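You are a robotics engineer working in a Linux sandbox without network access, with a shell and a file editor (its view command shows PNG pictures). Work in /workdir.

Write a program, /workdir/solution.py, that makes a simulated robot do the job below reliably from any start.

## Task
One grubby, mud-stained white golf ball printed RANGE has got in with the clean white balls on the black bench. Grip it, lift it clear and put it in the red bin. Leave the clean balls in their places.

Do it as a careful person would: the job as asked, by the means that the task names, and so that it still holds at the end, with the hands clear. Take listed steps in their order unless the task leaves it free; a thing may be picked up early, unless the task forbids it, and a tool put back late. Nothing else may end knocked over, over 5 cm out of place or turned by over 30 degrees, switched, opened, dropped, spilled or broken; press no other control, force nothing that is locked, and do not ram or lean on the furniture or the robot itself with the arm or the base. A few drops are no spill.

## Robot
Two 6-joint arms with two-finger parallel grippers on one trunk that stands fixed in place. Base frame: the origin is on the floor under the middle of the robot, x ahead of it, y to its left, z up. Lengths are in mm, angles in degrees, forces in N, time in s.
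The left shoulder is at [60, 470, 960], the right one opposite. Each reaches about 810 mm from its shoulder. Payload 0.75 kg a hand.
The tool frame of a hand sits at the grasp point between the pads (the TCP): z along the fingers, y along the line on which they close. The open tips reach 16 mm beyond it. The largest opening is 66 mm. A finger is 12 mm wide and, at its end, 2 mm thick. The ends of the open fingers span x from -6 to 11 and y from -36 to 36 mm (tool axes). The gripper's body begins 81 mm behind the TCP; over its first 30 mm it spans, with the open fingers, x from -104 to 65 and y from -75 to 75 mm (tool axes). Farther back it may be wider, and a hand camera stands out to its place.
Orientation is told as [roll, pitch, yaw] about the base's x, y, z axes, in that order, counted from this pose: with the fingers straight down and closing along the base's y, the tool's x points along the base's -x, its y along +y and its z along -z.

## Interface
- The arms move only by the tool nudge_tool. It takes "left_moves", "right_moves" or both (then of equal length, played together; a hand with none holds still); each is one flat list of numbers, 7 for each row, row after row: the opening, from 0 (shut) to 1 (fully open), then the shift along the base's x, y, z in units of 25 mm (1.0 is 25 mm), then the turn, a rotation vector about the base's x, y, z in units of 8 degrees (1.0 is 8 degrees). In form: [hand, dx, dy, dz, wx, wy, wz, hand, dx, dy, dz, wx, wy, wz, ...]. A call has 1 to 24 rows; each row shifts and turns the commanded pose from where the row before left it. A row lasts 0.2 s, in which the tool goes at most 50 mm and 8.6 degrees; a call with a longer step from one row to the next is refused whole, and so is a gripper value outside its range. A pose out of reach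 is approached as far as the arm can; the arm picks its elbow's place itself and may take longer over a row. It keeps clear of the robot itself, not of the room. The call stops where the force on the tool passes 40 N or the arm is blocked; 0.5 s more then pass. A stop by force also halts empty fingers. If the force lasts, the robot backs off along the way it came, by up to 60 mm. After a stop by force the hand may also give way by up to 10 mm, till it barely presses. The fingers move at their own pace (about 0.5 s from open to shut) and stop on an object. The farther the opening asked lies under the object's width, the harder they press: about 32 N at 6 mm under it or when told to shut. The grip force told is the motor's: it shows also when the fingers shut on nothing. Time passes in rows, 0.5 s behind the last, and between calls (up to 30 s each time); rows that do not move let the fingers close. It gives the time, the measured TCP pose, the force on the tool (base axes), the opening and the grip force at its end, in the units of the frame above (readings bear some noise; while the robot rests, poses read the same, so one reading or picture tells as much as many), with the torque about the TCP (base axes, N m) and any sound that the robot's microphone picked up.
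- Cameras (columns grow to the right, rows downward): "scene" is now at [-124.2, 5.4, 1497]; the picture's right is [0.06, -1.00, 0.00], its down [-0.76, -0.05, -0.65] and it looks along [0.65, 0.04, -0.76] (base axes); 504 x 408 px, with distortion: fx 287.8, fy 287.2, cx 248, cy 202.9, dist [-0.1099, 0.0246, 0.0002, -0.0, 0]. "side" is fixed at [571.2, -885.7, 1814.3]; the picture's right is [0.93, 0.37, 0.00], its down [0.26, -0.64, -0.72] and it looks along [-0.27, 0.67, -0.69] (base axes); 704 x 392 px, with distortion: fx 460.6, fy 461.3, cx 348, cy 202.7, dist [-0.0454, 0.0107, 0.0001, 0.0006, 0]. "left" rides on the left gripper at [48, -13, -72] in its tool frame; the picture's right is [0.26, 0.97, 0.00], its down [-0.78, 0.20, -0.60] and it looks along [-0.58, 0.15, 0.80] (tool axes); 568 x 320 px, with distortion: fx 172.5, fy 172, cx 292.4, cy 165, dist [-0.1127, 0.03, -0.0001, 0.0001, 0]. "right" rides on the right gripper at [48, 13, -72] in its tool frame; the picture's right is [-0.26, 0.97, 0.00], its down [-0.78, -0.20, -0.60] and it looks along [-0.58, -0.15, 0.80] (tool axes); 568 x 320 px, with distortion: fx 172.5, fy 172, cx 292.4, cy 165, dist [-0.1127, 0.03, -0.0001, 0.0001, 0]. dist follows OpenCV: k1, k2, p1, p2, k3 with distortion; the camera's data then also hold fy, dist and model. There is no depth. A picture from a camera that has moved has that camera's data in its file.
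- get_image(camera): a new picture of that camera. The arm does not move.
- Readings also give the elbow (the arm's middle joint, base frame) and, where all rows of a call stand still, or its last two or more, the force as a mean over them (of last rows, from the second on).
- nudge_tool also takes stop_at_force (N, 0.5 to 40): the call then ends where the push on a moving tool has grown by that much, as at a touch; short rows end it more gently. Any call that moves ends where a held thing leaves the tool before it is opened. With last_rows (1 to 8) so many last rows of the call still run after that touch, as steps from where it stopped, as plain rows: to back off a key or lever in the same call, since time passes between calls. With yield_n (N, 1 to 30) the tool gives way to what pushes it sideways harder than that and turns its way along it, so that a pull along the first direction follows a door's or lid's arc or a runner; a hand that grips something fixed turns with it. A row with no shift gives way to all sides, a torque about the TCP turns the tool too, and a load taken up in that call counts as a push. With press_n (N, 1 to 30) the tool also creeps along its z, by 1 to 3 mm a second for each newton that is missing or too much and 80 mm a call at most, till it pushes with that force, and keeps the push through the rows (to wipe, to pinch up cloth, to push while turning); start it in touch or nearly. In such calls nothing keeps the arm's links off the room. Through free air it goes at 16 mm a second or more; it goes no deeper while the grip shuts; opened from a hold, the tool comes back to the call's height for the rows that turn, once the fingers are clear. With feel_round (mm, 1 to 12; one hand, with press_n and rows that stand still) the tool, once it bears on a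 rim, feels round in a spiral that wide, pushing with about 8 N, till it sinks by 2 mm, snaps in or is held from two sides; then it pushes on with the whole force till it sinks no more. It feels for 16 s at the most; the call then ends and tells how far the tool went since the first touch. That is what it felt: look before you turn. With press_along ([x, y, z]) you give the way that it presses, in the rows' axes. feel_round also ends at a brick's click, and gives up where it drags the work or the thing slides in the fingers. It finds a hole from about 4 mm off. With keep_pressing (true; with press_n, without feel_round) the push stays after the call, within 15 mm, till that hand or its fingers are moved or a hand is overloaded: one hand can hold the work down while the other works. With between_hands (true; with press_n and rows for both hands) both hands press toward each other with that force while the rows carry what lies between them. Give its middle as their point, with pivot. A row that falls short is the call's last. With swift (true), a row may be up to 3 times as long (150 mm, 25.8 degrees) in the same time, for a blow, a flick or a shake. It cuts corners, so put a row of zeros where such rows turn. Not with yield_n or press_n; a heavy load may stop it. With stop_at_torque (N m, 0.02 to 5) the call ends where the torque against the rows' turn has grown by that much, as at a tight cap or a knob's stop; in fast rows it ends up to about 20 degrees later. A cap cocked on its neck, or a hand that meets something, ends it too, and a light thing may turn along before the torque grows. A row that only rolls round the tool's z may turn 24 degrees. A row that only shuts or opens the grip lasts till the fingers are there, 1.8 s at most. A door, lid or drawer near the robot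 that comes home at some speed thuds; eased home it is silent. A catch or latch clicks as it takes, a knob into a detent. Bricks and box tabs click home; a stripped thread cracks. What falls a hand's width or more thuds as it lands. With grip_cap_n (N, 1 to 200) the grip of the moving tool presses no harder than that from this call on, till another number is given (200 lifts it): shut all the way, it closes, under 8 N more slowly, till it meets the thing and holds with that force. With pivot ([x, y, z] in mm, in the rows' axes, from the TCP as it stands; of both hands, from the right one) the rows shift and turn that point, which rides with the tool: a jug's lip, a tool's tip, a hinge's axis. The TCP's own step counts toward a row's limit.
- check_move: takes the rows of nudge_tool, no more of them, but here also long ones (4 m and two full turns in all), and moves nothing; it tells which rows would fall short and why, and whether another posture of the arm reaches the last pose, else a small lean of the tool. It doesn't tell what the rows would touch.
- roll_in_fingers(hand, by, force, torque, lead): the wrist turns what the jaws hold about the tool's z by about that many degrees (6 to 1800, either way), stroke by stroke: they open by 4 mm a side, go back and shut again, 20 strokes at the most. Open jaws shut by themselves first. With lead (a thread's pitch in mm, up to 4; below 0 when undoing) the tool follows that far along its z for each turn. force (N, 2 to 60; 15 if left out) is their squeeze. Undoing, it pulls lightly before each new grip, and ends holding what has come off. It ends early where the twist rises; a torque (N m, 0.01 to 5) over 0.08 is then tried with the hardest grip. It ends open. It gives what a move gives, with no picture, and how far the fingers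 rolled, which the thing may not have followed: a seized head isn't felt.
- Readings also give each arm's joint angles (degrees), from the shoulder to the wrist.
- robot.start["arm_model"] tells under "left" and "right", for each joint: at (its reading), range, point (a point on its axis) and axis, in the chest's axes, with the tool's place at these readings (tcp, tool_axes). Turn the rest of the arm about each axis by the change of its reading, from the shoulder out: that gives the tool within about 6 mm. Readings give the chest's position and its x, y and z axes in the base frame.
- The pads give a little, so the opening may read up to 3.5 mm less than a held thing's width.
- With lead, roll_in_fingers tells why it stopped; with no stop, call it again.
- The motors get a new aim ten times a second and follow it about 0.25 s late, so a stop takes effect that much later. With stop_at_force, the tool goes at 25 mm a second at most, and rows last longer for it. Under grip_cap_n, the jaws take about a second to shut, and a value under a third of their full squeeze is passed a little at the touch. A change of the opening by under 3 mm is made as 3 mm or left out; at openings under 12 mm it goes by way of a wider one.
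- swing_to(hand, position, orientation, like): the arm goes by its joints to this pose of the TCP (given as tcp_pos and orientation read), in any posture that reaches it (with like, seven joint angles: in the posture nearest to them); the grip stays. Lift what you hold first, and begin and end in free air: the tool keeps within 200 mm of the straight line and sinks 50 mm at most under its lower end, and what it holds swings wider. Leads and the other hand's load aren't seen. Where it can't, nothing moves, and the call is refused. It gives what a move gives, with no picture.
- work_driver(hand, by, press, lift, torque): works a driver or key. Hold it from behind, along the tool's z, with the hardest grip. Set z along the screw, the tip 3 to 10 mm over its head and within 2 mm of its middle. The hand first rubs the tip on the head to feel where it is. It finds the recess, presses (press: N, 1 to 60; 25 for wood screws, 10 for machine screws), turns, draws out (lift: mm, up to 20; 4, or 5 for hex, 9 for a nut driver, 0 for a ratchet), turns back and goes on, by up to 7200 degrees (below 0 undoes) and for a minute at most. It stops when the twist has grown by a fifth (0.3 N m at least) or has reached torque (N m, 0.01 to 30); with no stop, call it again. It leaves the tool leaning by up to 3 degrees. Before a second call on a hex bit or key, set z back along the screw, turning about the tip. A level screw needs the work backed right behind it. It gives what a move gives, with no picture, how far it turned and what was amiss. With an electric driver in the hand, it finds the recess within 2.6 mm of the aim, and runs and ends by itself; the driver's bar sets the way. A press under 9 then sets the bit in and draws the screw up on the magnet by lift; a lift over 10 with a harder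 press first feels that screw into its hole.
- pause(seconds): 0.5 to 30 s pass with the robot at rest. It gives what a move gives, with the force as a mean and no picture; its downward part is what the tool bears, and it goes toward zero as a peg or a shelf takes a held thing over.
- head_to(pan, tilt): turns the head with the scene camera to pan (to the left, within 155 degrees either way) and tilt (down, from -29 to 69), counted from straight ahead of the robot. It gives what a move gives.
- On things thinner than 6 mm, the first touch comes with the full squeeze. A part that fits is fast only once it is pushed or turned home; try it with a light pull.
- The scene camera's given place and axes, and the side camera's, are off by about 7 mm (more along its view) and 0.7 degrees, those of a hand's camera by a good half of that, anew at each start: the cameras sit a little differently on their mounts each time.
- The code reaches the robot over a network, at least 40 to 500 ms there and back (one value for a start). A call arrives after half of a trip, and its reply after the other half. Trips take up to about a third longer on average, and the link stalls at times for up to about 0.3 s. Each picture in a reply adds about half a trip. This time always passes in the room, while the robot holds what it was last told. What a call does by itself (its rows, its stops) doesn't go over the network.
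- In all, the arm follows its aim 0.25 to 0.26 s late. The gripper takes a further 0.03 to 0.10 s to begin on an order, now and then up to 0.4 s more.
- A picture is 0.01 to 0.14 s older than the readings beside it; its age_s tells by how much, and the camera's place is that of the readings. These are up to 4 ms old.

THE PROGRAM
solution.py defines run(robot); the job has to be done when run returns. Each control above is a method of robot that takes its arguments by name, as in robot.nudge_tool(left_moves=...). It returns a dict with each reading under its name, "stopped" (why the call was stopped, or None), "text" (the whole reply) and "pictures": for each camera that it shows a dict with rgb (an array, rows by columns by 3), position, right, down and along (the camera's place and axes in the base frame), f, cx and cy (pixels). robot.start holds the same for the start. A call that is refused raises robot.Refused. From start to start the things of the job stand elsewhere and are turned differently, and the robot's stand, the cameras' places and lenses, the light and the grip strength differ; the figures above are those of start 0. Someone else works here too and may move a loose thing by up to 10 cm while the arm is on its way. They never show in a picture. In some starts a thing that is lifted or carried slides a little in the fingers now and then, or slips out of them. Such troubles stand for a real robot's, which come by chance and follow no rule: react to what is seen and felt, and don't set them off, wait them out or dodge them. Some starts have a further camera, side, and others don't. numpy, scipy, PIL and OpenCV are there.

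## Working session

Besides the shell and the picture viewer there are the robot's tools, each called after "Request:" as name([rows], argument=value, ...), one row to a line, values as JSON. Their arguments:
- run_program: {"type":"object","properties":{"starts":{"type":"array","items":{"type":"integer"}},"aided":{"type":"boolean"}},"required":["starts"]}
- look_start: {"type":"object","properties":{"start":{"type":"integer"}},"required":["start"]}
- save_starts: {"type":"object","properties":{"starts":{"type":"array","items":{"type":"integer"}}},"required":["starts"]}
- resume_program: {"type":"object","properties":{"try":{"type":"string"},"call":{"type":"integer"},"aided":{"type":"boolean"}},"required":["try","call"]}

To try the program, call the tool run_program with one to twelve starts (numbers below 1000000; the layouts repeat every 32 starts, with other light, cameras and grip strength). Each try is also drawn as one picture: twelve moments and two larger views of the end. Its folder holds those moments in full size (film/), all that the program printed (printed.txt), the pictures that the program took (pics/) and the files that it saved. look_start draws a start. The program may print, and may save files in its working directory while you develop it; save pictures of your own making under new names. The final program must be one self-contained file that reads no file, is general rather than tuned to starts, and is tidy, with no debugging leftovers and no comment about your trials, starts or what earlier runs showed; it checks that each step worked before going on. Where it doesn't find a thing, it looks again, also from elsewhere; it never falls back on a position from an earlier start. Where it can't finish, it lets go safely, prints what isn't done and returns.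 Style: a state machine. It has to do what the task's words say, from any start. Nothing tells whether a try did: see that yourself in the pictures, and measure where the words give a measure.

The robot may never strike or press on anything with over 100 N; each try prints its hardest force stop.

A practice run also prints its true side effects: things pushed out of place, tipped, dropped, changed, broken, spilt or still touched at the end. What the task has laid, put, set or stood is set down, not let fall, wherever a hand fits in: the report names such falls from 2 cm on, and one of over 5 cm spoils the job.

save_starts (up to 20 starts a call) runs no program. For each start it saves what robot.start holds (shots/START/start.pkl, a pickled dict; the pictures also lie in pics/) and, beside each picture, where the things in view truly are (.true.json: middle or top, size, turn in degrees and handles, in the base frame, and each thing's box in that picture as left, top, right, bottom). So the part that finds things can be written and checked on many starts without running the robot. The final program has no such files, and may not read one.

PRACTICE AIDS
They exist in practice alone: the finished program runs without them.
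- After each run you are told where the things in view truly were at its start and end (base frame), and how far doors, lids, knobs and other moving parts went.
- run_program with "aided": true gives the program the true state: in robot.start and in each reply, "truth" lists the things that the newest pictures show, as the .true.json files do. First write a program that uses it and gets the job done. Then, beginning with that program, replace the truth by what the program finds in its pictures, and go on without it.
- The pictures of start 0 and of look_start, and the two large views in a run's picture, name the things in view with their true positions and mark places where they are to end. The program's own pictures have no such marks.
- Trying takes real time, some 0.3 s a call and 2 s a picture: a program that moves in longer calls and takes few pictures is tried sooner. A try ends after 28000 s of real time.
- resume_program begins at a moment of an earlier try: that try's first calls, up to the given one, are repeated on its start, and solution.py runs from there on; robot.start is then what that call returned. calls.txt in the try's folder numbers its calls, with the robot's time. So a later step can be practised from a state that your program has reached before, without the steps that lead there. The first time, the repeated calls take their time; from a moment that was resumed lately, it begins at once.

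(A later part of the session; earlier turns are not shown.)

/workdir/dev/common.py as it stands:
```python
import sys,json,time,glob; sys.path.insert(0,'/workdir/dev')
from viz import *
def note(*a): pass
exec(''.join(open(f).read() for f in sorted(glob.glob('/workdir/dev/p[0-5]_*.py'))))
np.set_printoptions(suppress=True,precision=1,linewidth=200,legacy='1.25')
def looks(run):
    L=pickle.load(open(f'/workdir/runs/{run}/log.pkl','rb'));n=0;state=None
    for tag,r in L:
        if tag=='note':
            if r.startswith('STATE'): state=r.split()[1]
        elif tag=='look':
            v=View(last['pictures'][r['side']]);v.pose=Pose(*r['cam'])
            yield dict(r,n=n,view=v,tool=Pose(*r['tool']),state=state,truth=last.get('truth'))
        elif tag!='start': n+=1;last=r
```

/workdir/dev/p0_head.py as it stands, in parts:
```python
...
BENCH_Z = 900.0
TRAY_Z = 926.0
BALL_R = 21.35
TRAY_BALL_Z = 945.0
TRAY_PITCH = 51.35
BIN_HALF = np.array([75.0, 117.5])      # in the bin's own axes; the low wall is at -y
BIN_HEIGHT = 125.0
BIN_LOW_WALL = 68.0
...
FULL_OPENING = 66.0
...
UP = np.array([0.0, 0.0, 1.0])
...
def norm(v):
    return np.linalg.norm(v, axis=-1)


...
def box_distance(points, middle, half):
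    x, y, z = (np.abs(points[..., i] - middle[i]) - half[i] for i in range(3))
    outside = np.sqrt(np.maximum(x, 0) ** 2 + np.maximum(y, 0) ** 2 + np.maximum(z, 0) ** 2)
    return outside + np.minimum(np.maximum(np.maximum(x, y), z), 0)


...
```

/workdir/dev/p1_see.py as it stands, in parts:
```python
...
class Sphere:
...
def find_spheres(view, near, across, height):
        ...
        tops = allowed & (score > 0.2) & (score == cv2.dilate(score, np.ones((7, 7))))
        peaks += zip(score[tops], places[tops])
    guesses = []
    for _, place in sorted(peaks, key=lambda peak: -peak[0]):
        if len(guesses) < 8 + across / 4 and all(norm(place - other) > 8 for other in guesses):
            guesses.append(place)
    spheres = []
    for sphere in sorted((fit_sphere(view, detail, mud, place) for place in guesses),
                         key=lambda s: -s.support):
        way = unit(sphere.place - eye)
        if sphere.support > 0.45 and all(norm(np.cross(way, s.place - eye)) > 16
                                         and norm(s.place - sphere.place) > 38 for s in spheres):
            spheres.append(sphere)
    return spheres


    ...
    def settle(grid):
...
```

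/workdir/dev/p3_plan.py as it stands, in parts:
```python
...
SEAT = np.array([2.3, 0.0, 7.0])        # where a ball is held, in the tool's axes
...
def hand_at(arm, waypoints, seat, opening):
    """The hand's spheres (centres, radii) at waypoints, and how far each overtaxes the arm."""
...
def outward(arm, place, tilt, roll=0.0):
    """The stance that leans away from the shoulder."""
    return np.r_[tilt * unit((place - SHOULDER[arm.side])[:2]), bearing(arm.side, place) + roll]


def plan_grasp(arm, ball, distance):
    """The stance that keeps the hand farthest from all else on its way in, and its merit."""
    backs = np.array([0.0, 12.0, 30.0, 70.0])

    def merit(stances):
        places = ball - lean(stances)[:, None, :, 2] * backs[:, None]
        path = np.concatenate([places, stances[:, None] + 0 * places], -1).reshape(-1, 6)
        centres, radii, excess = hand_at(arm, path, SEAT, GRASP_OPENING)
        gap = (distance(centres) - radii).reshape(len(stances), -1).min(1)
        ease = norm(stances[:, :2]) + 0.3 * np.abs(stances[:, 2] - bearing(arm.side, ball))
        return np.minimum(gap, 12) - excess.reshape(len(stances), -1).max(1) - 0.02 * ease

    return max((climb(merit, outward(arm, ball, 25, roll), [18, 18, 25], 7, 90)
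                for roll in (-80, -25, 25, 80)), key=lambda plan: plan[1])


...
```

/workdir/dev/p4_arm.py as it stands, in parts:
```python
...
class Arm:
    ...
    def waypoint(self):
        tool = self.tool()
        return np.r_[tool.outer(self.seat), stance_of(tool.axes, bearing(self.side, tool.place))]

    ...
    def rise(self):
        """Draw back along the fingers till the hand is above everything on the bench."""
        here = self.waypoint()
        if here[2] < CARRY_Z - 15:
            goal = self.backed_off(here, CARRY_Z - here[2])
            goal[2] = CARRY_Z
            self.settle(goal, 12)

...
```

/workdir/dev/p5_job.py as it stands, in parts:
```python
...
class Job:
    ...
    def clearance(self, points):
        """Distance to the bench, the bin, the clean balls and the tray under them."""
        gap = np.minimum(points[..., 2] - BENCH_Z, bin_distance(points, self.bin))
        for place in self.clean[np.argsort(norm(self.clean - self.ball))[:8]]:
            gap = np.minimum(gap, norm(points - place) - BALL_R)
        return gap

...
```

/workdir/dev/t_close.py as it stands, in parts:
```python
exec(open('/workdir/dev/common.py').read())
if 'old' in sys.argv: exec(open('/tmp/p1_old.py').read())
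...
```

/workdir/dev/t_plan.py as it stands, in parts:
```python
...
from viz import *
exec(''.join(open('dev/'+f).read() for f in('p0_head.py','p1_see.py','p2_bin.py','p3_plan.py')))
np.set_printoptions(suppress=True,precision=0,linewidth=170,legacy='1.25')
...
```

View /tmp/v.png

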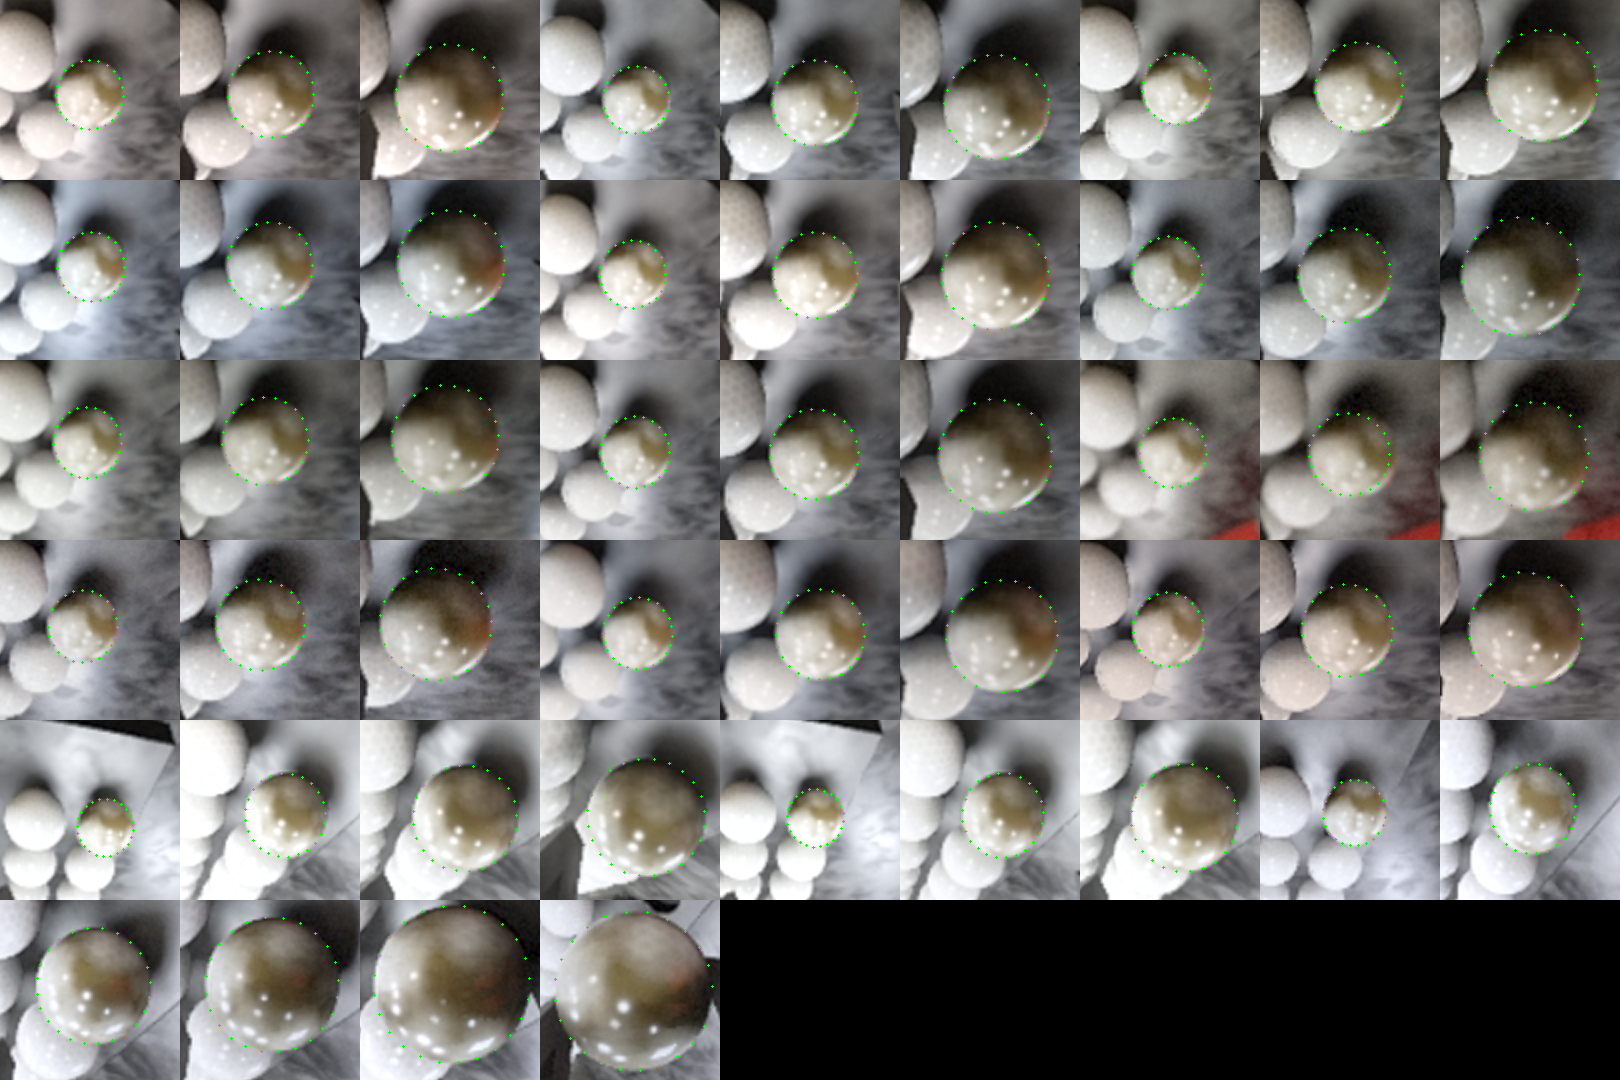

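```bash
cd /workdir && python3 - <<'E'
def sub(f,a,b):
    t=open('/workdir/dev/'+f).read(); assert a in t,a; open('/workdir/dev/'+f,'w').write(t.replace(a,b))
sub('p1_see.py',"key=lambda s: -s.support):","key=lambda s: 0.15 * norm(s.place - near) / across - s.support):")
sub('p5_job.py','''            gap = np.minimum(gap, norm(points - place) - BALL_R)
''','''            tray = box_distance(points, place - (TRAY_BALL_Z - BENCH_Z) * UP, TRAY_AROUND_BALL)
            gap = np.minimum.reduce([gap, tray, norm(points - place) - BALL_R])
''')
sub('p0_head.py',"TRAY_Z = 926.0\n","")
sub('p0_head.py',"TRAY_PITCH = 51.35\n","TRAY_PITCH = 51.35\nTRAY_AROUND_BALL = np.array([68.0, 32.0, 26.0])     # its margins, and its height\n")
sub('p3_plan.py','''def plan_grasp''','''def within_reach(arm, waypoint):
    """The waypoint, drawn toward the shoulder as far as the arm needs."""
    inward = np.r_[-outward(arm, waypoint[:3], 1)[:2], 0, 0, 0, 0]
    options = waypoint + np.arange(0, 100, 4)[:, None] * inward
    return options[hand_at(arm, options, arm.seat, FULL_OPENING)[2].argmin()]


def plan_grasp''')
sub('p4_arm.py',"self.settle(goal, 12)","self.settle(within_reach(self, goal), 12)")
exec(open('/workdir/dev/common.py').read())
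class A:
    def __init__(s,side): s.side=side;s.twist=np.zeros(3)
for w,b in(([613,-158,952.5,37,-16.6,46],943),([630.8,-151,957,42.2,-10.1,49],945.5)):
    c,r,e=hand_at(A('right'),np.array([w]),SEAT,53);print((c[0,:,2]-r).min()-b,(c[0,:,2]-r).argmin())
E
sh dev/build.sh
```

```text
-16.331476696357072 58
-14.515648821732952 58
```

Request:
run_program(starts=[3,4,12,13], aided=true)

```text
start 3: the program ran to its end; ended at 120 s after 69 calls; force stops 0; side effects: none; picture: runs/007_start3/film.png
truly, at the start (base frame, mm): golf ball middle [661.0, -158.0, 945.0], turned 92.0 degrees; reject bin middle [497.0, 79.0, 962.0], turned 44.0 degrees; golf ball middle [661.0, -466.0, 945.0], turned 119.0 degrees; golf ball middle [661.0, 486.0, 945.0], turned 41.0 degrees; golf ball middle [661.0, 435.0, 945.0], turned -161.0 degrees; golf ball middle [661.0, -517.0, 945.0], turned -130.0 degrees; golf ball middle [661.0, -415.0, 945.0], turned 5.0 degrees; golf ball middle [661.0, 537.0, 945.0], turned -124.0 degrees; golf ball middle [661.0, 383.0, 945.0], turned -79.0 degrees; golf ball middle [661.0, -569.0, 945.0], turned 88.0 degrees; golf ball middle [661.0, -363.0, 945.0], turned -52.0 degrees; golf ball middle [661.0, 589.0, 945.0], turned 48.0 degrees; golf ball middle [661.0, -620.0, 945.0], turned 103.0 degrees; golf ball middle [661.0, -312.0, 945.0], turned 159.0 degrees
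truly, at the end (base frame, mm): golf ball middle [477.0, 57.0, 925.0], turned 67.0 degrees; reject bin middle [497.0, 79.0, 962.0], turned 44.0 degrees; golf ball middle [661.0, 486.0, 945.0], turned 41.0 degrees; golf ball middle [661.0, 435.0, 945.0], turned -161.0 degrees; golf ball middle [661.0, 537.0, 945.0], turned -124.0 degrees; golf ball middle [661.0, -466.0, 945.0], turned 119.0 degrees; golf ball middle [661.0, -517.0, 945.0], turned -130.0 degrees; golf ball middle [661.0, 383.0, 945.0], turned -79.0 degrees; golf ball middle [661.0, -415.0, 945.0], turned 5.0 degrees; golf ball middle [661.0, 589.0, 945.0], turned 48.0 degrees; golf ball middle [661.0, -569.0, 945.0], turned 88.0 degrees
ball seen in bin: True

start 4: the program ran to its end; ended at 111 s after 67 calls; force stops 0; side effects: none; picture: runs/007_start4/film.png
truly, at the start (base frame, mm): golf ball middle [611.0, -158.0, 945.0], turned 92.0 degrees; reject bin middle [362.0, 192.0, 962.0], turned 159.0 degrees; golf ball middle [611.0, 486.0, 945.0], turned 41.0 degrees; golf ball middle [611.0, -466.0, 945.0], turned 119.0 degrees; golf ball middle [611.0, 435.0, 945.0], turned -161.0 degrees; golf ball middle [611.0, -517.0, 945.0], turned -130.0 degrees; golf ball middle [611.0, -415.0, 945.0], turned 5.0 degrees; golf ball middle [611.0, 537.0, 945.0], turned -124.0 degrees; golf ball middle [611.0, 383.0, 945.0], turned -79.0 degrees; golf ball middle [611.0, -569.0, 945.0], turned 88.0 degrees; golf ball middle [611.0, -363.0, 945.0], turned -52.0 degrees; golf ball middle [611.0, 589.0, 945.0], turned 48.0 degrees; golf ball middle [611.0, -620.0, 945.0], turned 103.0 degrees; golf ball middle [611.0, -312.0, 945.0], turned 159.0 degrees; golf ball middle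 [611.0, 640.0, 945.0], turned 90.0 degrees; golf ball middle [662.0, 486.0, 945.0], turned 142.0 degrees
truly, at the end (base frame, mm): golf ball middle [389.0, 183.0, 925.0], turned 180.0 degrees; reject bin middle [362.0, 192.0, 962.0], turned 159.0 degrees; golf ball middle [611.0, 486.0, 945.0], turned 41.0 degrees; golf ball middle [611.0, 435.0, 945.0], turned -161.0 degrees; golf ball middle [611.0, 537.0, 945.0], turned -124.0 degrees; golf ball middle [611.0, 383.0, 945.0], turned -79.0 degrees; golf ball middle [611.0, -466.0, 945.0], turned 119.0 degrees; golf ball middle [611.0, -517.0, 945.0], turned -130.0 degrees; golf ball middle [611.0, -415.0, 945.0], turned 5.0 degrees; golf ball middle [611.0, 589.0, 945.0], turned 48.0 degrees; golf ball middle [611.0, -569.0, 945.0], turned 88.0 degrees; golf ball middle [611.0, -363.0, 945.0], turned -52.0 degrees; golf ball middle [611.0, 640.0, 945.0], turned 90.0 degrees; golf ball middle [611.0, -620.0, 945.0], turned 103.0 degrees; golf ball middle [662.0, 486.0, 945.0], turned 142.0 degrees; golf ball middle [611.0, -312.0, 945.0], turned 159.0 degrees
ball seen in bin: True

start 12: the program ran to its end; ended at 85 s after 46 calls; force stops 1, the hardest at 40 N; side effects: none; picture: runs/007_start12/film.png
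truly, at the start (base frame, mm): golf ball middle [661.0, -308.0, 945.0], turned 92.0 degrees; reject bin middle [472.0, 61.0, 962.0], turned -59.0 degrees; golf ball middle [661.0, 490.0, 945.0], turned 90.0 degrees; golf ball middle [661.0, 439.0, 945.0], turned 48.0 degrees; golf ball middle [661.0, 542.0, 945.0], turned -77.0 degrees; golf ball middle [661.0, 387.0, 945.0], turned -124.0 degrees; golf ball middle [661.0, 593.0, 945.0], turned -55.0 degrees; golf ball middle [661.0, 336.0, 945.0], turned 41.0 degrees
truly, at the end (base frame, mm): golf ball middle [445.0, 66.0, 925.0], turned 139.0 degrees; reject bin middle [472.0, 61.0, 962.0], turned -59.0 degrees; golf ball middle [661.0, 233.0, 945.0], turned -79.0 degrees; golf ball middle [661.0, 285.0, 945.0], turned -161.0 degrees; golf ball middle [712.0, 233.0, 945.0], turned -163.0 degrees; golf ball middle [712.0, 285.0, 945.0], turned 140.0 degrees; golf ball middle [661.0, 336.0, 945.0], turned 41.0 degrees; golf ball middle [763.0, 233.0, 945.0], turned 118.0 degrees; golf ball middle [712.0, 336.0, 945.0], turned 142.0 degrees; golf ball middle [763.0, 285.0, 945.0], turned -37.0 degrees; golf ball middle [661.0, 387.0, 945.0], turned -124.0 degrees; golf ball middle [815.0, 233.0, 945.0], turned -62.0 degrees; golf ball middle [661.0, 490.0, 945.0], turned 90.0 degrees; golf ball middle [661.0, 439.0, 945.0], turned 48.0 degrees; golf ball middle [763.0, 336.0, 945.0], turned 157.0 degrees; golf ball middle [712.0, 387.0, 945.0], turned 46.0 degrees
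release: stopped in row 5 (right hand): the force on the tool passed its limit at 40 N (the readings are from after the stop); the commanded pose is now the measured one

start 13: the program ran to its end; ended at 157 s after 72 calls; force stops 0; side effects: range is still touched; picture: runs/007_start13/film.png
truly, at the start (base frame, mm): golf ball middle [611.0, -158.0, 945.0], turned 92.0 degrees; reject bin middle [647.0, 70.0, 962.0], turned 90.0 degrees; golf ball middle [611.0, 486.0, 945.0], turned 41.0 degrees; golf ball middle [611.0, -466.0, 945.0], turned 119.0 degrees; golf ball middle [611.0, 435.0, 945.0], turned -161.0 degrees; golf ball middle [611.0, -517.0, 945.0], turned -130.0 degrees; golf ball middle [611.0, -415.0, 945.0], turned 5.0 degrees; golf ball middle [611.0, 537.0, 945.0], turned -124.0 degrees; golf ball middle [611.0, 383.0, 945.0], turned -79.0 degrees; golf ball middle [611.0, -569.0, 945.0], turned 88.0 degrees; golf ball middle [611.0, -363.0, 945.0], turned -52.0 degrees; golf ball middle [611.0, 589.0, 945.0], turned 48.0 degrees; golf ball middle [611.0, -620.0, 945.0], turned 103.0 degrees; golf ball middle [611.0, -312.0, 945.0], turned 159.0 degrees; golf ball middle [611.0, 640.0, 945.0], turned 90.0 degrees; golf ball middle [662.0, 486.0, 945.0], turned 142.0 degrees
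truly, at the end (base frame, mm): golf ball middle [677.0, 39.0, 1076.0], turned 134.0 degrees; reject bin middle [647.0, 70.0, 962.0], turned 90.0 degrees; golf ball middle [662.0, -158.0, 945.0], turned 63.0 degrees; golf ball middle [713.0, -158.0, 945.0], turned 77.0 degrees; golf ball middle [765.0, -158.0, 945.0], turned 74.0 degrees; golf ball middle [816.0, -158.0, 945.0], turned 34.0 degrees; golf ball middle [662.0, -209.0, 945.0], turned 66.0 degrees; golf ball middle [713.0, -209.0, 945.0], turned -44.0 degrees; golf ball middle [611.0, -209.0, 945.0], turned -128.0 degrees; golf ball middle [765.0, -209.0, 945.0], turned 168.0 degrees; golf ball middle [867.0, -158.0, 945.0], turned 65.0 degrees; golf ball middle [816.0, -209.0, 945.0], turned -88.0 degrees; golf ball middle [662.0, -261.0, 945.0], turned -92.0 degrees; golf ball middle [713.0, -261.0, 945.0], turned -48.0 degrees; golf ball middle [611.0, -261.0, 945.0], turned 146.0 degrees; golf ball middle [765.0, -261.0, 945.0], turned -73.0 degrees
not done choose_hand
```

```bash
cd /workdir && sed -n '/STATE approach/,$p' runs/007_start3/out.txt | sed 's/(reject.*//' | cut -c1-170; echo ======; sed -n '/STATE choose/,$p' runs/007_start12/out.txt | cut -c1-170; echo ======; sed -n '/STATE choose/,$p' runs/007_start13/out.txt | cut -c1-170 | head -32
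```

```text
STATE approach
grasp [25.1 15.4 51.1] 4.12
#6 r t 10.10 [ 617.3 -179.9 1039.6 25.1 15.4 51.1] err [-3.6 5.2 1.6 -0.2 0.9 0.7] F [-26.5 -12.5 -10.3] w 54.0 
#7 pic right (golf b [ 661. -158. 945.] 92.00) 
ball_near (([ 5.6 -8.6 109.8] 0.85 0.24 64.60))
seen [ 661.8 -154.7 951.6] [ 2.6 -0.5 -0.9]
#8 r t 13.00 [ 640.9 -167.6 995.2 25.1 15.4 51.1] err [-2.2 -0.6 -1.5 -0.4 0. 0.2] F [-25.4 -12.2 -6.4] w 54.0 
#9 pic right (golf b [ 661. -158. 945.] 92.00) 
ball_near (([ 0.2 -1.2 56.4] 0.86 0.24 53.35))
seen [ 661.6 -154.9 951.8] [-0.1 -0.2 0.1]
#10 r t 15.70 [ 651.6 -161. 972.7 25.1 15.4 51.1] err [ 1.5 -1.8 -1.3 0.2 -0.3 -0.2] F [-27.6 -12.7 -6.6] w 54.0 
#11 r t 16.90 [ 651.6 -161. 972.7 25.1 15.4 51.1] err [ 1.2 -0.8 -1. 0.1 -0.1 -0.3] F [-5.6 -4.4 -0.2] w 54.0 
#12 r t 18.10 [ 651.6 -161. 972.7 25.1 15.4 51.1] err [-0.2 -0.6 -0.9 -0.2 -0.2 -0.1] F [-25.6 -13.4 -6.7] w 54.0 
#13 pic right (golf b [ 661. -158. 945.] 92.00) 
ball_near (([ 1.3 0.5 29.7] 0.79 0.24 41.87))
seen [ 661.6 -155. 952.7] [-0.1 -0.1 1. ]
#14 r t 21.00 [ 661.6 -155. 952.7 25.1 15.4 51.1] err [-1.7 -0.6 3.3 0. 0.4 0.3] F [-19.9 -9.6 -2.2] w 54.0 
#15 r t 22.20 [ 661.6 -155. 952.7 25.1 15.4 51.1] err [ 0.3 0.3 1. 0.3 -0.2 -0.1] F [-19.7 -11.1 -1.7] w 54.0 
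#16 pic right (golf b [ 661. -158. 945.] 92.00) 
ball_near (([2.6 0.7 8.3] 0.79 0.26 39.87))
seen [ 662.1 -154.2 952.8] [0.5 0.8 0. ]
STATE grip
#17 r open 0 [ 661.8 -154.1 953.3 25.3 15.3 51. ] F [-8.8 -4. 0.1] w 41.0 27.1 
STATE lift
#18 r t 27.60 [ 656.7 -157.1 985.8 25.3 15.3 51. ] err [ 1.8 2. -2.3 -0.2 -0. 0.1] F [-5.7 -3.3 0.1] w 41.0 
#19 r t 31.00 [ 610.4 -183.8 1081.3 25.1 15.3 51.2] err [ 5.6 3.9 -22.9 -1.8 -1.1 -0. ] F [ 3.2 2.3 -7. ] w 41.0 
#20 r t 32.60 [ 610.4 -183.8 1081.3 25.1 15.3 51.2] err [-0.1 -1.2 4.4 0.2 0.3 -0. ] F [31.3 17.3 13.6] w 41.0 
#21 pic right (golf b [ 611. -189. 1077.] 92.00) 
ball_near (([ 2.6 -0.2 7.6] 0.79 0.25 58.10))
STATE choose_hand
#22 pic scene (golf b [ 611. -189. 1077.] 92.00) 
find_bin 0.97 0.88
own merit [480.5 85.2 900. ] -26.21
STATE hand_over
#23 r t 41.60 [ 420. 0. 1091.3 0. 60. 90. ] err [ 1.3 0.6 4.9 0.5 0.8 -1.8] F [17.9 12.9 2.9] w 41.0 
#24 l t 45.40 [ 421.3 78.6 1141.2 0. -60. 0. ] err [-2.9 3.3 -6.1 0.4 1. 1. ] F [-14.2 9.9 -5.8] w 66.1 
#25 pic left (golf b [ 418. 2. 1088.] 144.00) 
mount left [ 42.3 -12.8 -72.7] 0.86
ball_near (([-1.7 -6.4 97.8] 0.74 0.16 107.15))
seen [ 422.8 0.8 1093.2] [ 1.6 0.2 -3. ]
#26 l t 48.70 [ 422.8 35.4 1113.2 0. -60. 0. ] err [ 0.3 -0.1 -0.2 0. 0.1 0.2] F [-14.7 12.5 -5.1] w 66.1 
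#27 pic left (golf b [ 417. 1. 1088.] 144.00) 
ball_near (([ 4.5 0.1 47.2] 0.81 0.20 105.29))
seen [ 421. 0.5 1092.4] [-1.9 -0.3 -0.8]
#28 l t 52.20 [ 421. 0.5 1092.4 0. -60. 0. ] err [ 0.7 -0.2 0.1 -0. -0.1 -0.2] F [-12.7 11.5 -2.8] w 66.1 
#29 pic left (golf b [ 417. 1. 1089.] 144.00) 
ball_near (([4. 0.6 6. ] 0.78 0.21 80.06))
seen [ 419.8 1.4 1092. ] [-1.2 0.9 -0.4]
#30 l t 54.40 [ 419.8 1.4 1092. 0. -60. 0. ] err [ 2.3 -1.5 0.7 0.1 -0.2 -0.3] F [ 2.8 -0.2 4.3] w 66.1 
#31 l t 55.70 [ 419.8 1.4 1092. 0. -60. 0. ] err [ 1.3 -1.1 -2.4 -0.2 -0. 0.2] F [ 9. -5.1 6.6] w 66.1 
#32 l t 56.90 [ 419.8 1.4 1092. 0. -60. 0. ] err [ 0.9 -0.5 -5.2 -0.2 0.3 0.2] F [ 8.6 -5.2 1.7] w 66.1 
#33 l t 58.20 [ 419.8 1.4 1092. 0. -60. 0. ] err [ 0.7 -0.5 -5.4 -0.2 0.4 0.2] F [ 9.4 -5.9 0.5] w 66.1 
#34 l open 0 [ 417.9 -1. 1090.6 -0.4 -60.1 0.2] F [13.2 -9.9 6.5] w 40.3 27.1 
#35 r open 66.00 [ 418. 0.9 1098.9 0.4 60.8 88.6] F [-4.8 -1.7 -6.3] w 66.1 0.0 
#36 r t 64.40 [ 417.5 -77.6 1142.8 0.4 60.8 88.6] err [ 2.5 2.4 6.2 0.1 0.6 -0.1] F [15.1 11.4 3.9] w 66.1 
#37 r t 69.20 [ 300. -470. 1160. 10. 0. 0.] err [-4.8 -6.4 14.8 0.5 -0.7 1.3] F [ 9.4 -2.2 10.9] w 66.1 
#38 pic left (golf b [ 415. 3. 1088.] 145.00) 
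ball_near (([ 2.5 -0. 3.1] 0.68 0.20 73.09))
STATE carry
#39 l t 73.70 [ 399.4 159.5 1121.3 7.4 -6.8 -42.5] err [ 0.3 -1. 4.7 -2. -0.6 -0.8] F [ -6.2 5.8 -11.1] w 38.4 
#40 pic scene (golf b [ 401. 163. 1131.] 148.00) 
find_bin 0.99 0.91
#41 pic left (golf b [ 401. 163. 1131.] 148.00) 
refine_bin 0.94 1.00 [ 13.3 -13.9 3.3 1.4 -0.7 -6.2]
sight_bin True [494.1 71.8 903.3] [ 1.4 -0.7 -6.2]
release [ 461.7 61.8 1081.3 3.1 -24.4 -130.7] [ 472.8 49.9 928.6 -6.1 -12.7 -130.7] 12.72
#42 l t 80.40 [ 461.7 61.8 1081.3 3.1 -24.4 -130.7] err [-2.5 2.9 4.3 -1.8 -0.5 -0.4] F [-22.1 17.9 -12.7] w 38.4 
#43 l t 81.60 [ 461.7 61.8 1081.3 3.1 -24.4 -130.7] err [ 2.6 0.7 3.1 0. -0.5 -0.3] F [ 7.8 -4.2 9. ] w 38.4 
#44 pic scene (golf b [ 466. 68. 1087.] 76.00) 
find_bin 0.98 0.89
#45 pic left (golf b [ 466. 68. 1086.] 76.00) 
refine_bin 0.98 1.00 [ 3.1 4.2 0.8 1. -2.4 -0. ]
sight_bin True [497.1 76. 904.1] [ 2.6 -3. -6.2]
#46 pic left (golf b [ 466. 68. 1086.] 76.00) 
ball_near (([ 2.7 0.1 -1.2] 0.82 0.21 69.21))
STATE lower
#47 l t 84.80 [ 464.7 66.1 1082.1 3.1 -24.4 -130.7] err [-1.6 -1.5 0.5 0.5 0.1 -0.1] F [-17.8 12.5 -8.9] w 38.4 
#48 l t 86.60 [ 467.5 63.1 1043.9 0.8 -21.5 -130.7] err [-2.1 0.1 2. 0. -0.2 0.2] F [-0.1 -0.1 3.4] w 38.4 
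#49 l t 88.70 [ 470.3 60.1 1005.8 -1.5 -18.6 -130.7] err [ 0.5 0.4 -6.3 -0.4 0.2 0.3] F [-24.5 20.9 -9.1] w 38.4 
#50 l t 89.90 [ 470.3 60.1 1005.8 -1.5 -18.6 -130.7] err [ 1.6 0.3 -2.1 -0. 0.1 0.2] F [ 6.7 -5.4 4.6] w 38.4 
#51 l t 91.70 [ 473. 57.1 967.6 -3.8 -15.6 -130.7] err [-0.7 2.1 4.2 0.1 -0.1 -0. ] F [-24.5 21.7 -9.4] w 38.4 
#52 l t 93.00 [ 473. 57.1 967.6 -3.8 -15.6 -130.7] err [-1. 0.8 2.6 0.1 -0.1 -0.1] F [-7.6 8.3 1.1] w 38.4 
#53 l t 95.00 [ 475.8 54.2 929.4 -6.1 -12.7 -130.7] err [ 2. -0.9 -3.7 0.1 0.1 -0.1] F [-26.6 23.2 -6.6] w 38.4 
#54 l t 96.20 [ 475.8 54.2 929.4 -6.1 -12.7 -130.7] err [ 1.6 -1.3 -3.8 -0. -0. -0.1] F [ 15.7 -12.2 4.9] w 38.4 
#55 l t 97.40 [ 475.8 54.2 929.4 -6.1 -12.7 -130.7] err [ 0.5 -0.8 -3.9 -0.3 0.1 -0.1] F [ 25.8 -21.6 6.3] w 38.4 
#56 l t 98.70 [ 475.8 54.2 929.4 -6.1 -12.7 -130.7] err [-0.3 -0.5 -3.8 -0.3 0.2 0.6] F [ 16. -12.4 1.9] w 38.4 
STATE release
#57 pic left (golf b [477. 57. 925.] 67.00) 
#58 l open 52.00 [ 474.6 54.2 924.9 -6.5 -12.2 -130.1] F [10.4 -8.6 -1.4] w 52.4 0.1 
#59 pic left (golf b [477. 57. 925.] 67.00) 
#60 l t 102.70 [ 474. 56.1 954.9 -4.6 -14.7 -130.7] err [-2.8 0.4 -8.5 -0.8 1. 0.1] F [ 0.1 0.4 -7.1] w 52.4 
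#61 l t 103.90 [ 474. 56.1 954.9 -4.6 -14.7 -130.7] err [-0.2 0.8 -1.7 -0.2 0.2 -0.2] F [ 15.4 -13.1 -0.9] w 52.4 
#62 l t 105.50 [ 472.1 58.1 980.3 -3. -16.6 -130.7] err [ 2.4 -2. -0. 0.1 0.1 0.1] F [ 6.2 -5.8 -5. ] w 52.4 
#63 l t 107.20 [ 470.3 60.1 1005.8 -1.5 -18.6 -130.7] err [ 0.2 -0.9 2.9 0.2 -0.6 -0. ] F [ 27. -22.1 8.7] w 52.4 
#64 l t 108.80 [ 468.4 62.1 1031.2 0.1 -20.5 -130.7] err [ 0.6 -1.3 -4.7 -0.4 0.4 -0. ] F [-2.7 1.4 -9. ] w 52.4 
#65 l t 110.60 [ 466.6 64.1 1056.7 1.6 -22.5 -130.7] err [ 0.5 0. 2.1 0.3 0. -0.2] F [ 9.2 -7.6 -2.2] w 52.4 
#66 l t 112.20 [ 464.7 66.1 1082.1 3.1 -24.4 -130.7] err [ 0.2 -0.8 0.6 0. -0.1 0.1] F [ -2.3 0. -10.2] w 52.4 
STATE verify
#67 pic left (golf b [477. 57. 925.] 67.00) 
ball_near (([ 47.7 -33.4 138.2] 0.79 0.16 103.23))
#69 l t 119.70 [ 300. 470. 1160. 10. 0. 0.] err [ 2.6 4.8 25.7 -0.1 3.3 -0.7] F [11.7 -1.7 10.6] w 52.4 
======
STATE choose_hand
#23 pic scene (golf b [ 605. -328. 1084.] 93.00) (reject [472. 61. 962.] -59.00)
find_bin 0.98 0.81
own merit [474. 64.1 900. ] 10.98
STATE carry
#24 r t 50.70 [ 354.1 -90.6 1121.3 6.1 7.9 52.2] err [-3.3 -3.1 25.2 3. 0.5 0.2] F [-14.9 -20.5 -19.6] w 40.9 
#25 pic scene (golf b [ 352. -100. 1146.] 98.00) (reject [472. 61. 962.] -59.00)
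find_bin 0.98 0.86
#26 pic right (golf b [ 352. -100. 1146.] 98.00) (reject [472. 61. 962.] -59.00)
refine_bin 0.99 1.00 [-1.2 1.2 3.9 -1.3 -0.6 0. ]
sight_bin True [471.2 64.8 903.9] [-0.4 1.1 -0.3]
release [ 428.1 64. 1081.3 18.9 34.7 95. ] [447.7 70.7 929.2 12.2 23.7 95. ] 11.24
#27 r t 57.10 [ 428.1 64. 1081.3 18.9 34.7 95. ] err [-1.8 -2.1 -4.8 -1.1 -0.3 0.1] F [-13.5 -19.9 -8.6] w 40.9 
#28 r t 58.50 [ 428.1 64. 1081.3 18.9 34.7 95. ] err [2.1 1.4 1.3 0.2 0.4 0.2] F [5.8 6.9 6.6] w 40.9 
#29 pic scene (golf b [ 433. 60. 1079.] 141.00) (reject [472. 61. 962.] -59.00)
find_bin 0.98 0.83
#30 pic right (golf b [ 433. 60. 1079.] 141.00) (reject [472. 61. 962.] -59.00)
refine_bin 0.98 0.85 [-4. 1.5 -0.1 0.2 0.6 0.8]
sight_bin True [467.2 66.3 903.8] [-0.3 1.8 0.4]
#31 pic right (golf b [ 433. 60. 1079.] 141.00) (reject [472. 61. 962.] -59.00)
ball_near (([ 2.7 -0.3 6.2] 0.79 0.20 62.78))
STATE lower
#32 r t 62.40 [ 424.2 65.5 1081.2 18.9 34.7 95. ] err [ 1.9 3.7 -18.1 -0.8 -1.2 -0.2] F [15.9 21.4 8.1] w 40.9 
#33 r t 64.00 [ 424.2 65.5 1081.2 18.9 34.7 95. ] err [ 0.2 1.2 -10.7 -0.6 -1.2 -0. ] F [ -0.8 -4.2 -10.7] w 40.9 
#34 r t 65.60 [ 424.2 65.5 1081.2 18.9 34.7 95. ] err [-0.9 1.8 6.8 0.4 0.8 -0.1] F [19.9 30. 12.7] w 40.9 
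#35 r t 67.00 [ 424.2 65.5 1081.2 18.9 34.7 95. ] err [-1.1 0.4 1. -0.1 0.2 0.1] F [19.5 29.2 10.4] w 40.9 
#36 r t 68.90 [ 429.1 67.2 1043.2 17.2 31.9 95. ] err [-2.4 -4.5 20.7 1. 1.6 0.3] F [-0.6 0.4 2.1] w 40.9 
#37 r t 70.70 [ 429.1 67.2 1043.2 17.2 31.9 95. ] err [-0.1 -2.7 -0.1 -0.1 -0.3 -0.1] F [-18.8 -26.2 -12.1] w 40.9 
#38 r t 72.80 [ 434. 68.9 1005.2 15.6 29.2 95. ] err [-0.9 0.5 0.7 0. 0.2 -0.1] F [-18.3 -23.7 -8.7] w 40.9 
#39 r t 74.80 [438.9 70.5 967.1 13.9 26.4 95. ] err [-1.2 -0.6 -1.1 -0.1 -0.1 0.2] F [-21.2 -28. -7.8] w 40.9 
#40 r t 76.90 [443.8 72.2 929.1 12.2 23.7 95. ] err [-1.4 -0.1 0.3 -0.1 -0.1 0.1] F [-22.4 -29.7 -6.7] w 40.9 
STATE release
#41 pic right (golf b [445. 66. 929.] 139.00) (reject [472. 61. 962.] -59.00)
#42 r open 52.00 [443.4 71.7 929.6 12.2 23.5 95.2] F [-7.1 -9.3 -0.5] w 51.8 0.1 
#43 pic right (golf b [445. 66. 925.] 139.00) (reject [472. 61. 962.] -59.00)
#44 r t 81.80 [440.5 71.1 954.5 13.3 25.5 95. ] err [ 2.4 0. -23.2 -0.8 -1.7 -0.3] F [ -6.6 -10.1 -3.9] w 51.8 stopped in row 5 (right hand): the force on the tool passed
STATE recover
#46 pic scene (golf b [445. 66. 925.] 139.00) (reject [472. 61. 962.] -59.00)
======
STATE choose_hand
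#22 pic scene (golf b [ 558. -187. 1086.] 92.00) (reject [647. 70. 962.] 90.00)
find_bin 0.93 0.83
own merit [660.1 70.7 900. ] -241.90
STATE hand_over
#23 r t 46.20 [ 420. 0. 1091.3 0. 60. 90. ] err [ 0.7 -2.3 3.8 0.3 0.7 -1.9] F [17. 13.3 3.3] w 40.8 
#24 l t 50.20 [ 420.7 75.6 1140.1 0. -60. 0. ] err [-2.7 2.3 -6.4 0.3 1.2 0.9] F [-12.8 8.1 -6. ] w 65.9 
#25 pic left (golf b [ 420. -3. 1093.] 147.00) (reject [647. 70. 962.] 90.00)
mount left [ 48.8 -13.6 -73.2] 0.93
ball_near (([ -3.2 -14.3 93.2] 0.82 0.15 124.61))
seen [ 423.9 -3.3 1101.1] [ 3.2 -1. 5.9]
#26 l t 53.70 [ 423.9 31.3 1121.1 0. -60. 0. ] err [ 1.5 -0.3 0.4 -0.1 -0.1 -0.1] F [-14. 12.9 -5.9] w 65.9 
#27 pic left (golf b [ 419. -3. 1093.] 147.00) (reject [647. 70. 962.] 90.00)
ball_near (([ 5.5 0.7 47.5] 0.83 0.17 120.92))
seen [ 422.2 -3.6 1100.5] [-1.7 -0.3 -0.6]
#28 l t 57.30 [ 422.2 -3.6 1100.5 0. -60. 0. ] err [ 0.5 -2.1 0.6 0.5 -0.4 0.3] F [-6.7 6.4 -0.5] w 65.9 
#29 l t 58.70 [ 422.2 -3.6 1100.5 0. -60. 0. ] err [-0.9 -1.1 -0.7 -0.2 -0.1 -0. ] F [-16.8 11.5 -6.1] w 65.9 
#30 l t 60.10 [ 422.2 -3.6 1100.5 0. -60. 0. ] err [-0.3 -0.1 0.1 -0.1 0.3 -0.3] F [-16.6 11.9 -7.2] w 65.9 
#31 pic left (golf b [ 419. -3. 1095.] 147.00) (reject [647. 70. 962.] 90.00)
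ball_near (([ 3.5 -0.1 6.6] 0.78 0.18 105.06))
seen [ 420.6 -3.2 1100.3] [-1.6 0.5 -0.1]
#32 l open 0 [ 422.3 -3.3 1100.9 -0.3 -59.8 -0.4] F [-14.6 9.4 0. ] w 40.8 27.6 
#33 r open 66.00 [ 419.2 -1.9 1098.8 0.3 61.2 88.7] F [11.1 7.3 2. ] w 65.9 0.0 
#34 r t 68.10 [ 418.8 -80.8 1142.1 0.3 61.2 88.7] err [ 1.5 2.3 -0.4 0.1 0.2 -0.2] F [14.8 10.8 2.8] w 65.9 
#35 r t 73.10 [ 300. -470. 1160. 10. 0. 0.] err [-1.9 -2. 18.1 0.6 -0.6 1.8] F [11.2 0.8 9.7] w 65.9 
#36 pic left (golf b [ 420. -2. 1095.] 147.00) (reject [647. 70. 962.] 90.00)
ball_near (([3.8 0.1 6.9] 0.71 0.20 84.90))
STATE carry
#37 l t 77.70 [ 459.6 204.1 1121.3 8.3 -5.5 -33.6] err [ 2.7 -1.6 1.4 -0.8 -0.5 -0.3] F [-9.3 6.2 -6.5] w 40.8 
#38 pic scene (golf b [ 463. 206. 1122.] 165.00) (reject [647. 70. 962.] 90.00)
find_bin 0.93 0.80
#39 pic left (golf b [ 463. 206. 1122.] 165.00) (reject [647. 70. 962.] 90.00)
```

View /workdir/runs/007_start3/film.png

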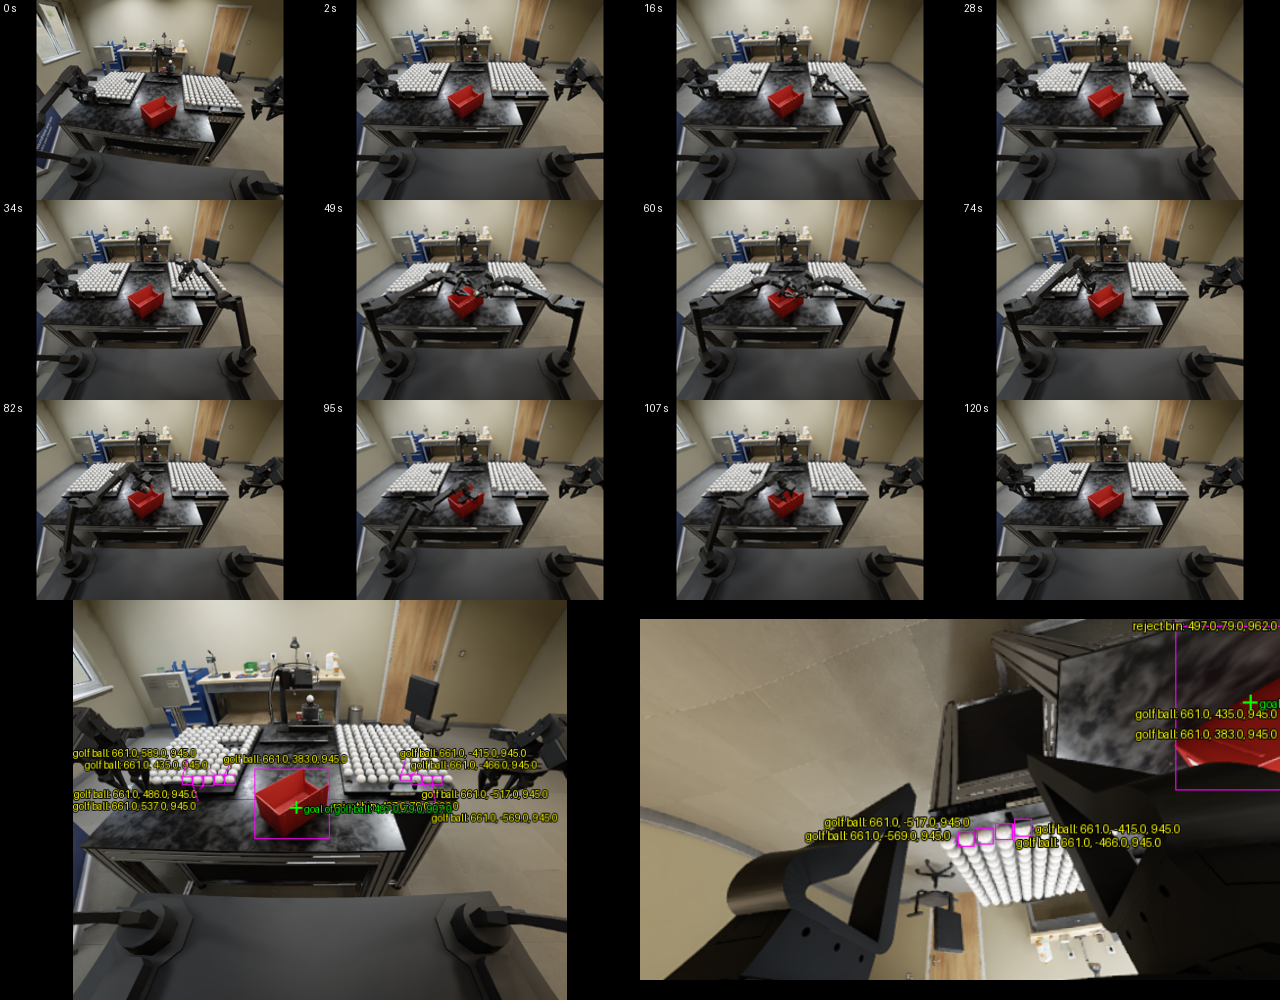

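```bash
cd /workdir && sed -n '/STATE carry/,$p' runs/007_start13/out.txt | sed 's/(reject.*//'| cut -c1-170 | head -40;  sed -n '/STATE grip/,$p' runs/007_start4/out.txt | grep -v ' t ' | sed 's/(reject.*//'| cut -c1-150; grep -n "nudge" runs/007_start12/calls.txt | tail -2 | cut -c1-400
```

```text
STATE carry
#37 l t 77.70 [ 459.6 204.1 1121.3 8.3 -5.5 -33.6] err [ 2.7 -1.6 1.4 -0.8 -0.5 -0.3] F [-9.3 6.2 -6.5] w 40.8 
#38 pic scene (golf b [ 463. 206. 1122.] 165.00) 
find_bin 0.93 0.80
#39 pic left (golf b [ 463. 206. 1122.] 165.00) 
refine_bin 0.98 0.98 [-10.4 -6. 2.4 2.1 0.4 -1.6]
sight_bin True [649.1 64.8 902.4] [ 2.1 0.4 -1.6]
release [ 678.8 42.2 1081.3 57.2 -37.1 -71.7] [677.7 36.8 949.6 43.9 -33. -71.7] -15.55
#40 l t 84.90 [ 678.8 42.2 1081.3 57.2 -37.1 -71.7] err [-2.9 4.7 -5.6 -1.3 0.5 -0.2] F [-24.4 19.2 -5.7] w 40.8 
#41 l t 86.30 [ 678.8 42.2 1081.3 57.2 -37.1 -71.7] err [ 0.6 -1.7 -0.4 0.2 -0.3 -0.3] F [-25.4 21.3 -7.8] w 40.8 
#42 pic scene (golf b [ 682. 40. 1075.] 133.00) 
find_bin 0.98 0.97
STATE choose_hand
#43 pic scene (golf b [ 682. 40. 1075.] 133.00) 
find_bin 0.98 0.95
own merit [657.2 68.2 900. ] -2.82
STATE carry
#44 l t 95.30 [ 458.3 202.1 1121.3 8.3 -5.6 -33.9] err [ 4.7 -4.4 -6.6 -0.5 1.4 -0.3] F [ -6. 3.7 -11.3] w 40.8 
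#45 pic scene (golf b [ 464. 201. 1114.] 166.00) 
find_bin 0.92 0.77
STATE choose_hand
#46 pic scene (golf b [ 464. 201. 1115.] 166.00) 
find_bin 0.93 0.77
own merit [659.8 70.8 900. ] -24.61
STATE carry
#47 l t 101.20 [ 459.6 204. 1121.3 8.3 -5.5 -33.6] err [ 2.7 -0.3 -0.5 0.1 0.4 0.3] F [ 24.1 -15.9 14.6] w 40.8 
#48 pic scene (golf b [ 463. 207. 1120.] 166.00) 
find_bin 0.93 0.77
#49 pic left (golf b [ 463. 207. 1120.] 166.00) 
refine_bin 0.98 0.98 [-11.9 -7.5 2.6 -0. 0.1 -0.4]
sight_bin True [647.1 63.1 902.6] [ 2.1 0.5 -2. ]
release [ 674.8 35.9 1081.3 54.2 -41.1 -72.1] [674.6 36.2 947.3 43.3 -32.2 -72.1] -12.95
#50 l t 108.30 [ 674.8 35.9 1081.3 54.2 -41.1 -72.1] err [-6. 3.6 3.2 -1.1 -2. -1. ] F [-27. 17.1 -6.9] w 40.8 
#51 l t 109.70 [ 674.8 35.9 1081.3 54.2 -41.1 -72.1] err [ 0.2 -0.9 1.6 0.5 0.1 -0.1] F [-28.8 20.6 -7.7] w 40.8 
#52 pic scene (golf b [ 677. 34. 1077.] 132.00) 
find_bin 0.99 0.92
STATE choose_hand
#53 pic scene (golf b [ 677. 34. 1077.] 132.00) 
find_bin 0.99 0.91
own merit [656.3 67.9 900. ] -2.33
STATE grip
#19 r open 0 [ 613.2 -154. 942.9 18.5 9.6 48.7] F [15.2 10.7 13.4] w 41.1 26.5 
STATE lift
#23 pic right (golf b [ 554. -189. 1083.] 93.00) 
ball_near (([ 3.1 -0.2 7.3] 0.79 0.28 47.18))
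STATE choose_hand
#24 pic scene (golf b [ 554. -189. 1084.] 93.00) 
find_bin 0.97 0.85
own merit [361.1 196.5 900. ] -44.21
STATE hand_over
#27 pic left (golf b [ 424. -5. 1108.] 145.00) 
mount left [ 51.5 -9.3 -74.2] 0.95
ball_near (([ 0.2 -17.5 100.6] 0.75 0.11 142.92) ([ 12.5 -28.5 57.3] 0.50 0.10 111.23))
seen [ 422.7 -6.6 1099.9] [ 2.8 -7.9 5.2]
#29 pic left (golf b [ 423. -5. 1109.] 145.00) 
ball_near (([ 2.1 -0.4 46.8] 0.72 0.16 114.29))
seen [ 422.8 -6.9 1101.7] [ 0.1 -0.3 1.8]
#31 pic left (golf b [ 423. -5. 1109.] 145.00) 
ball_near (([ 1.9 -2.6 7.2] 0.67 0.15 97.05))
seen [ 422.8 -8.1 1102.9] [-0. -1.1 1.2]
#33 l open 0 [ 424.5 -8.9 1103.3 0.6 -60. 0.1] F [-1.9 2.3 2.5] w 41.1 25.9 
#34 r open 66.00 [ 418.7 0.9 1097.6 0.1 61.4 88.6] F [9.2 6.8 0.1] w 66.0 0.1 
#37 pic left (golf b [ 423. -6. 1108.] 145.00) 
ball_near (([4. 0. 7.2] 0.76 0.17 92.13))
STATE carry
#39 pic scene (golf b [ 278. 265. 1126.] 154.00) 
find_bin 0.97 0.79
#40 pic left (golf b [ 278. 265. 1126.] 154.00) 
refine_bin 0.96 1.00 [ 2.9 -1. 0.2 -2.5 0.9 2.8]
sight_bin True [366.9 194.3 900.2] [-2.5 0.9 2.8]
release [ 392.8 182.7 1081.3 11. -2.4 -15.6] [393.7 181.9 925.5 11.2 -2.5 -15.6] 13.78
#43 pic scene (golf b [ 390. 182. 1083.] -179.00) 
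find_bin 0.97 0.82
#44 pic left (golf b [ 390. 182. 1083.] -179.00) 
refine_bin 0.98 1.00 [-1.8 1.2 1.7 1.6 -1.1 0.8]
sight_bin True [365. 195.5 901.9] [-0.9 -0.3 3.6]
#45 pic left (golf b [ 390. 182. 1083.] -179.00) 
ball_near (([3.9 0.1 6.7] 0.82 0.19 107.16))
STATE lower
STATE release
#56 pic left (golf b [389. 183. 928.] 180.00) 
#57 l open 52.00 [391.8 183.2 926.1 11.3 -2.4 -15.5] F [ 0. -0.9 0. ] w 52.0 0.2 
#58 pic left (golf b [389. 183. 925.] 180.00) 
STATE verify
#66 pic left (golf b [389. 183. 925.] 180.00) 
ball_near (([ 33.2 1.9 171.2] 0.74 0.16 109.83))
42:42 79.4 s nudge_tool
44:44 81.8 s nudge_tool
```

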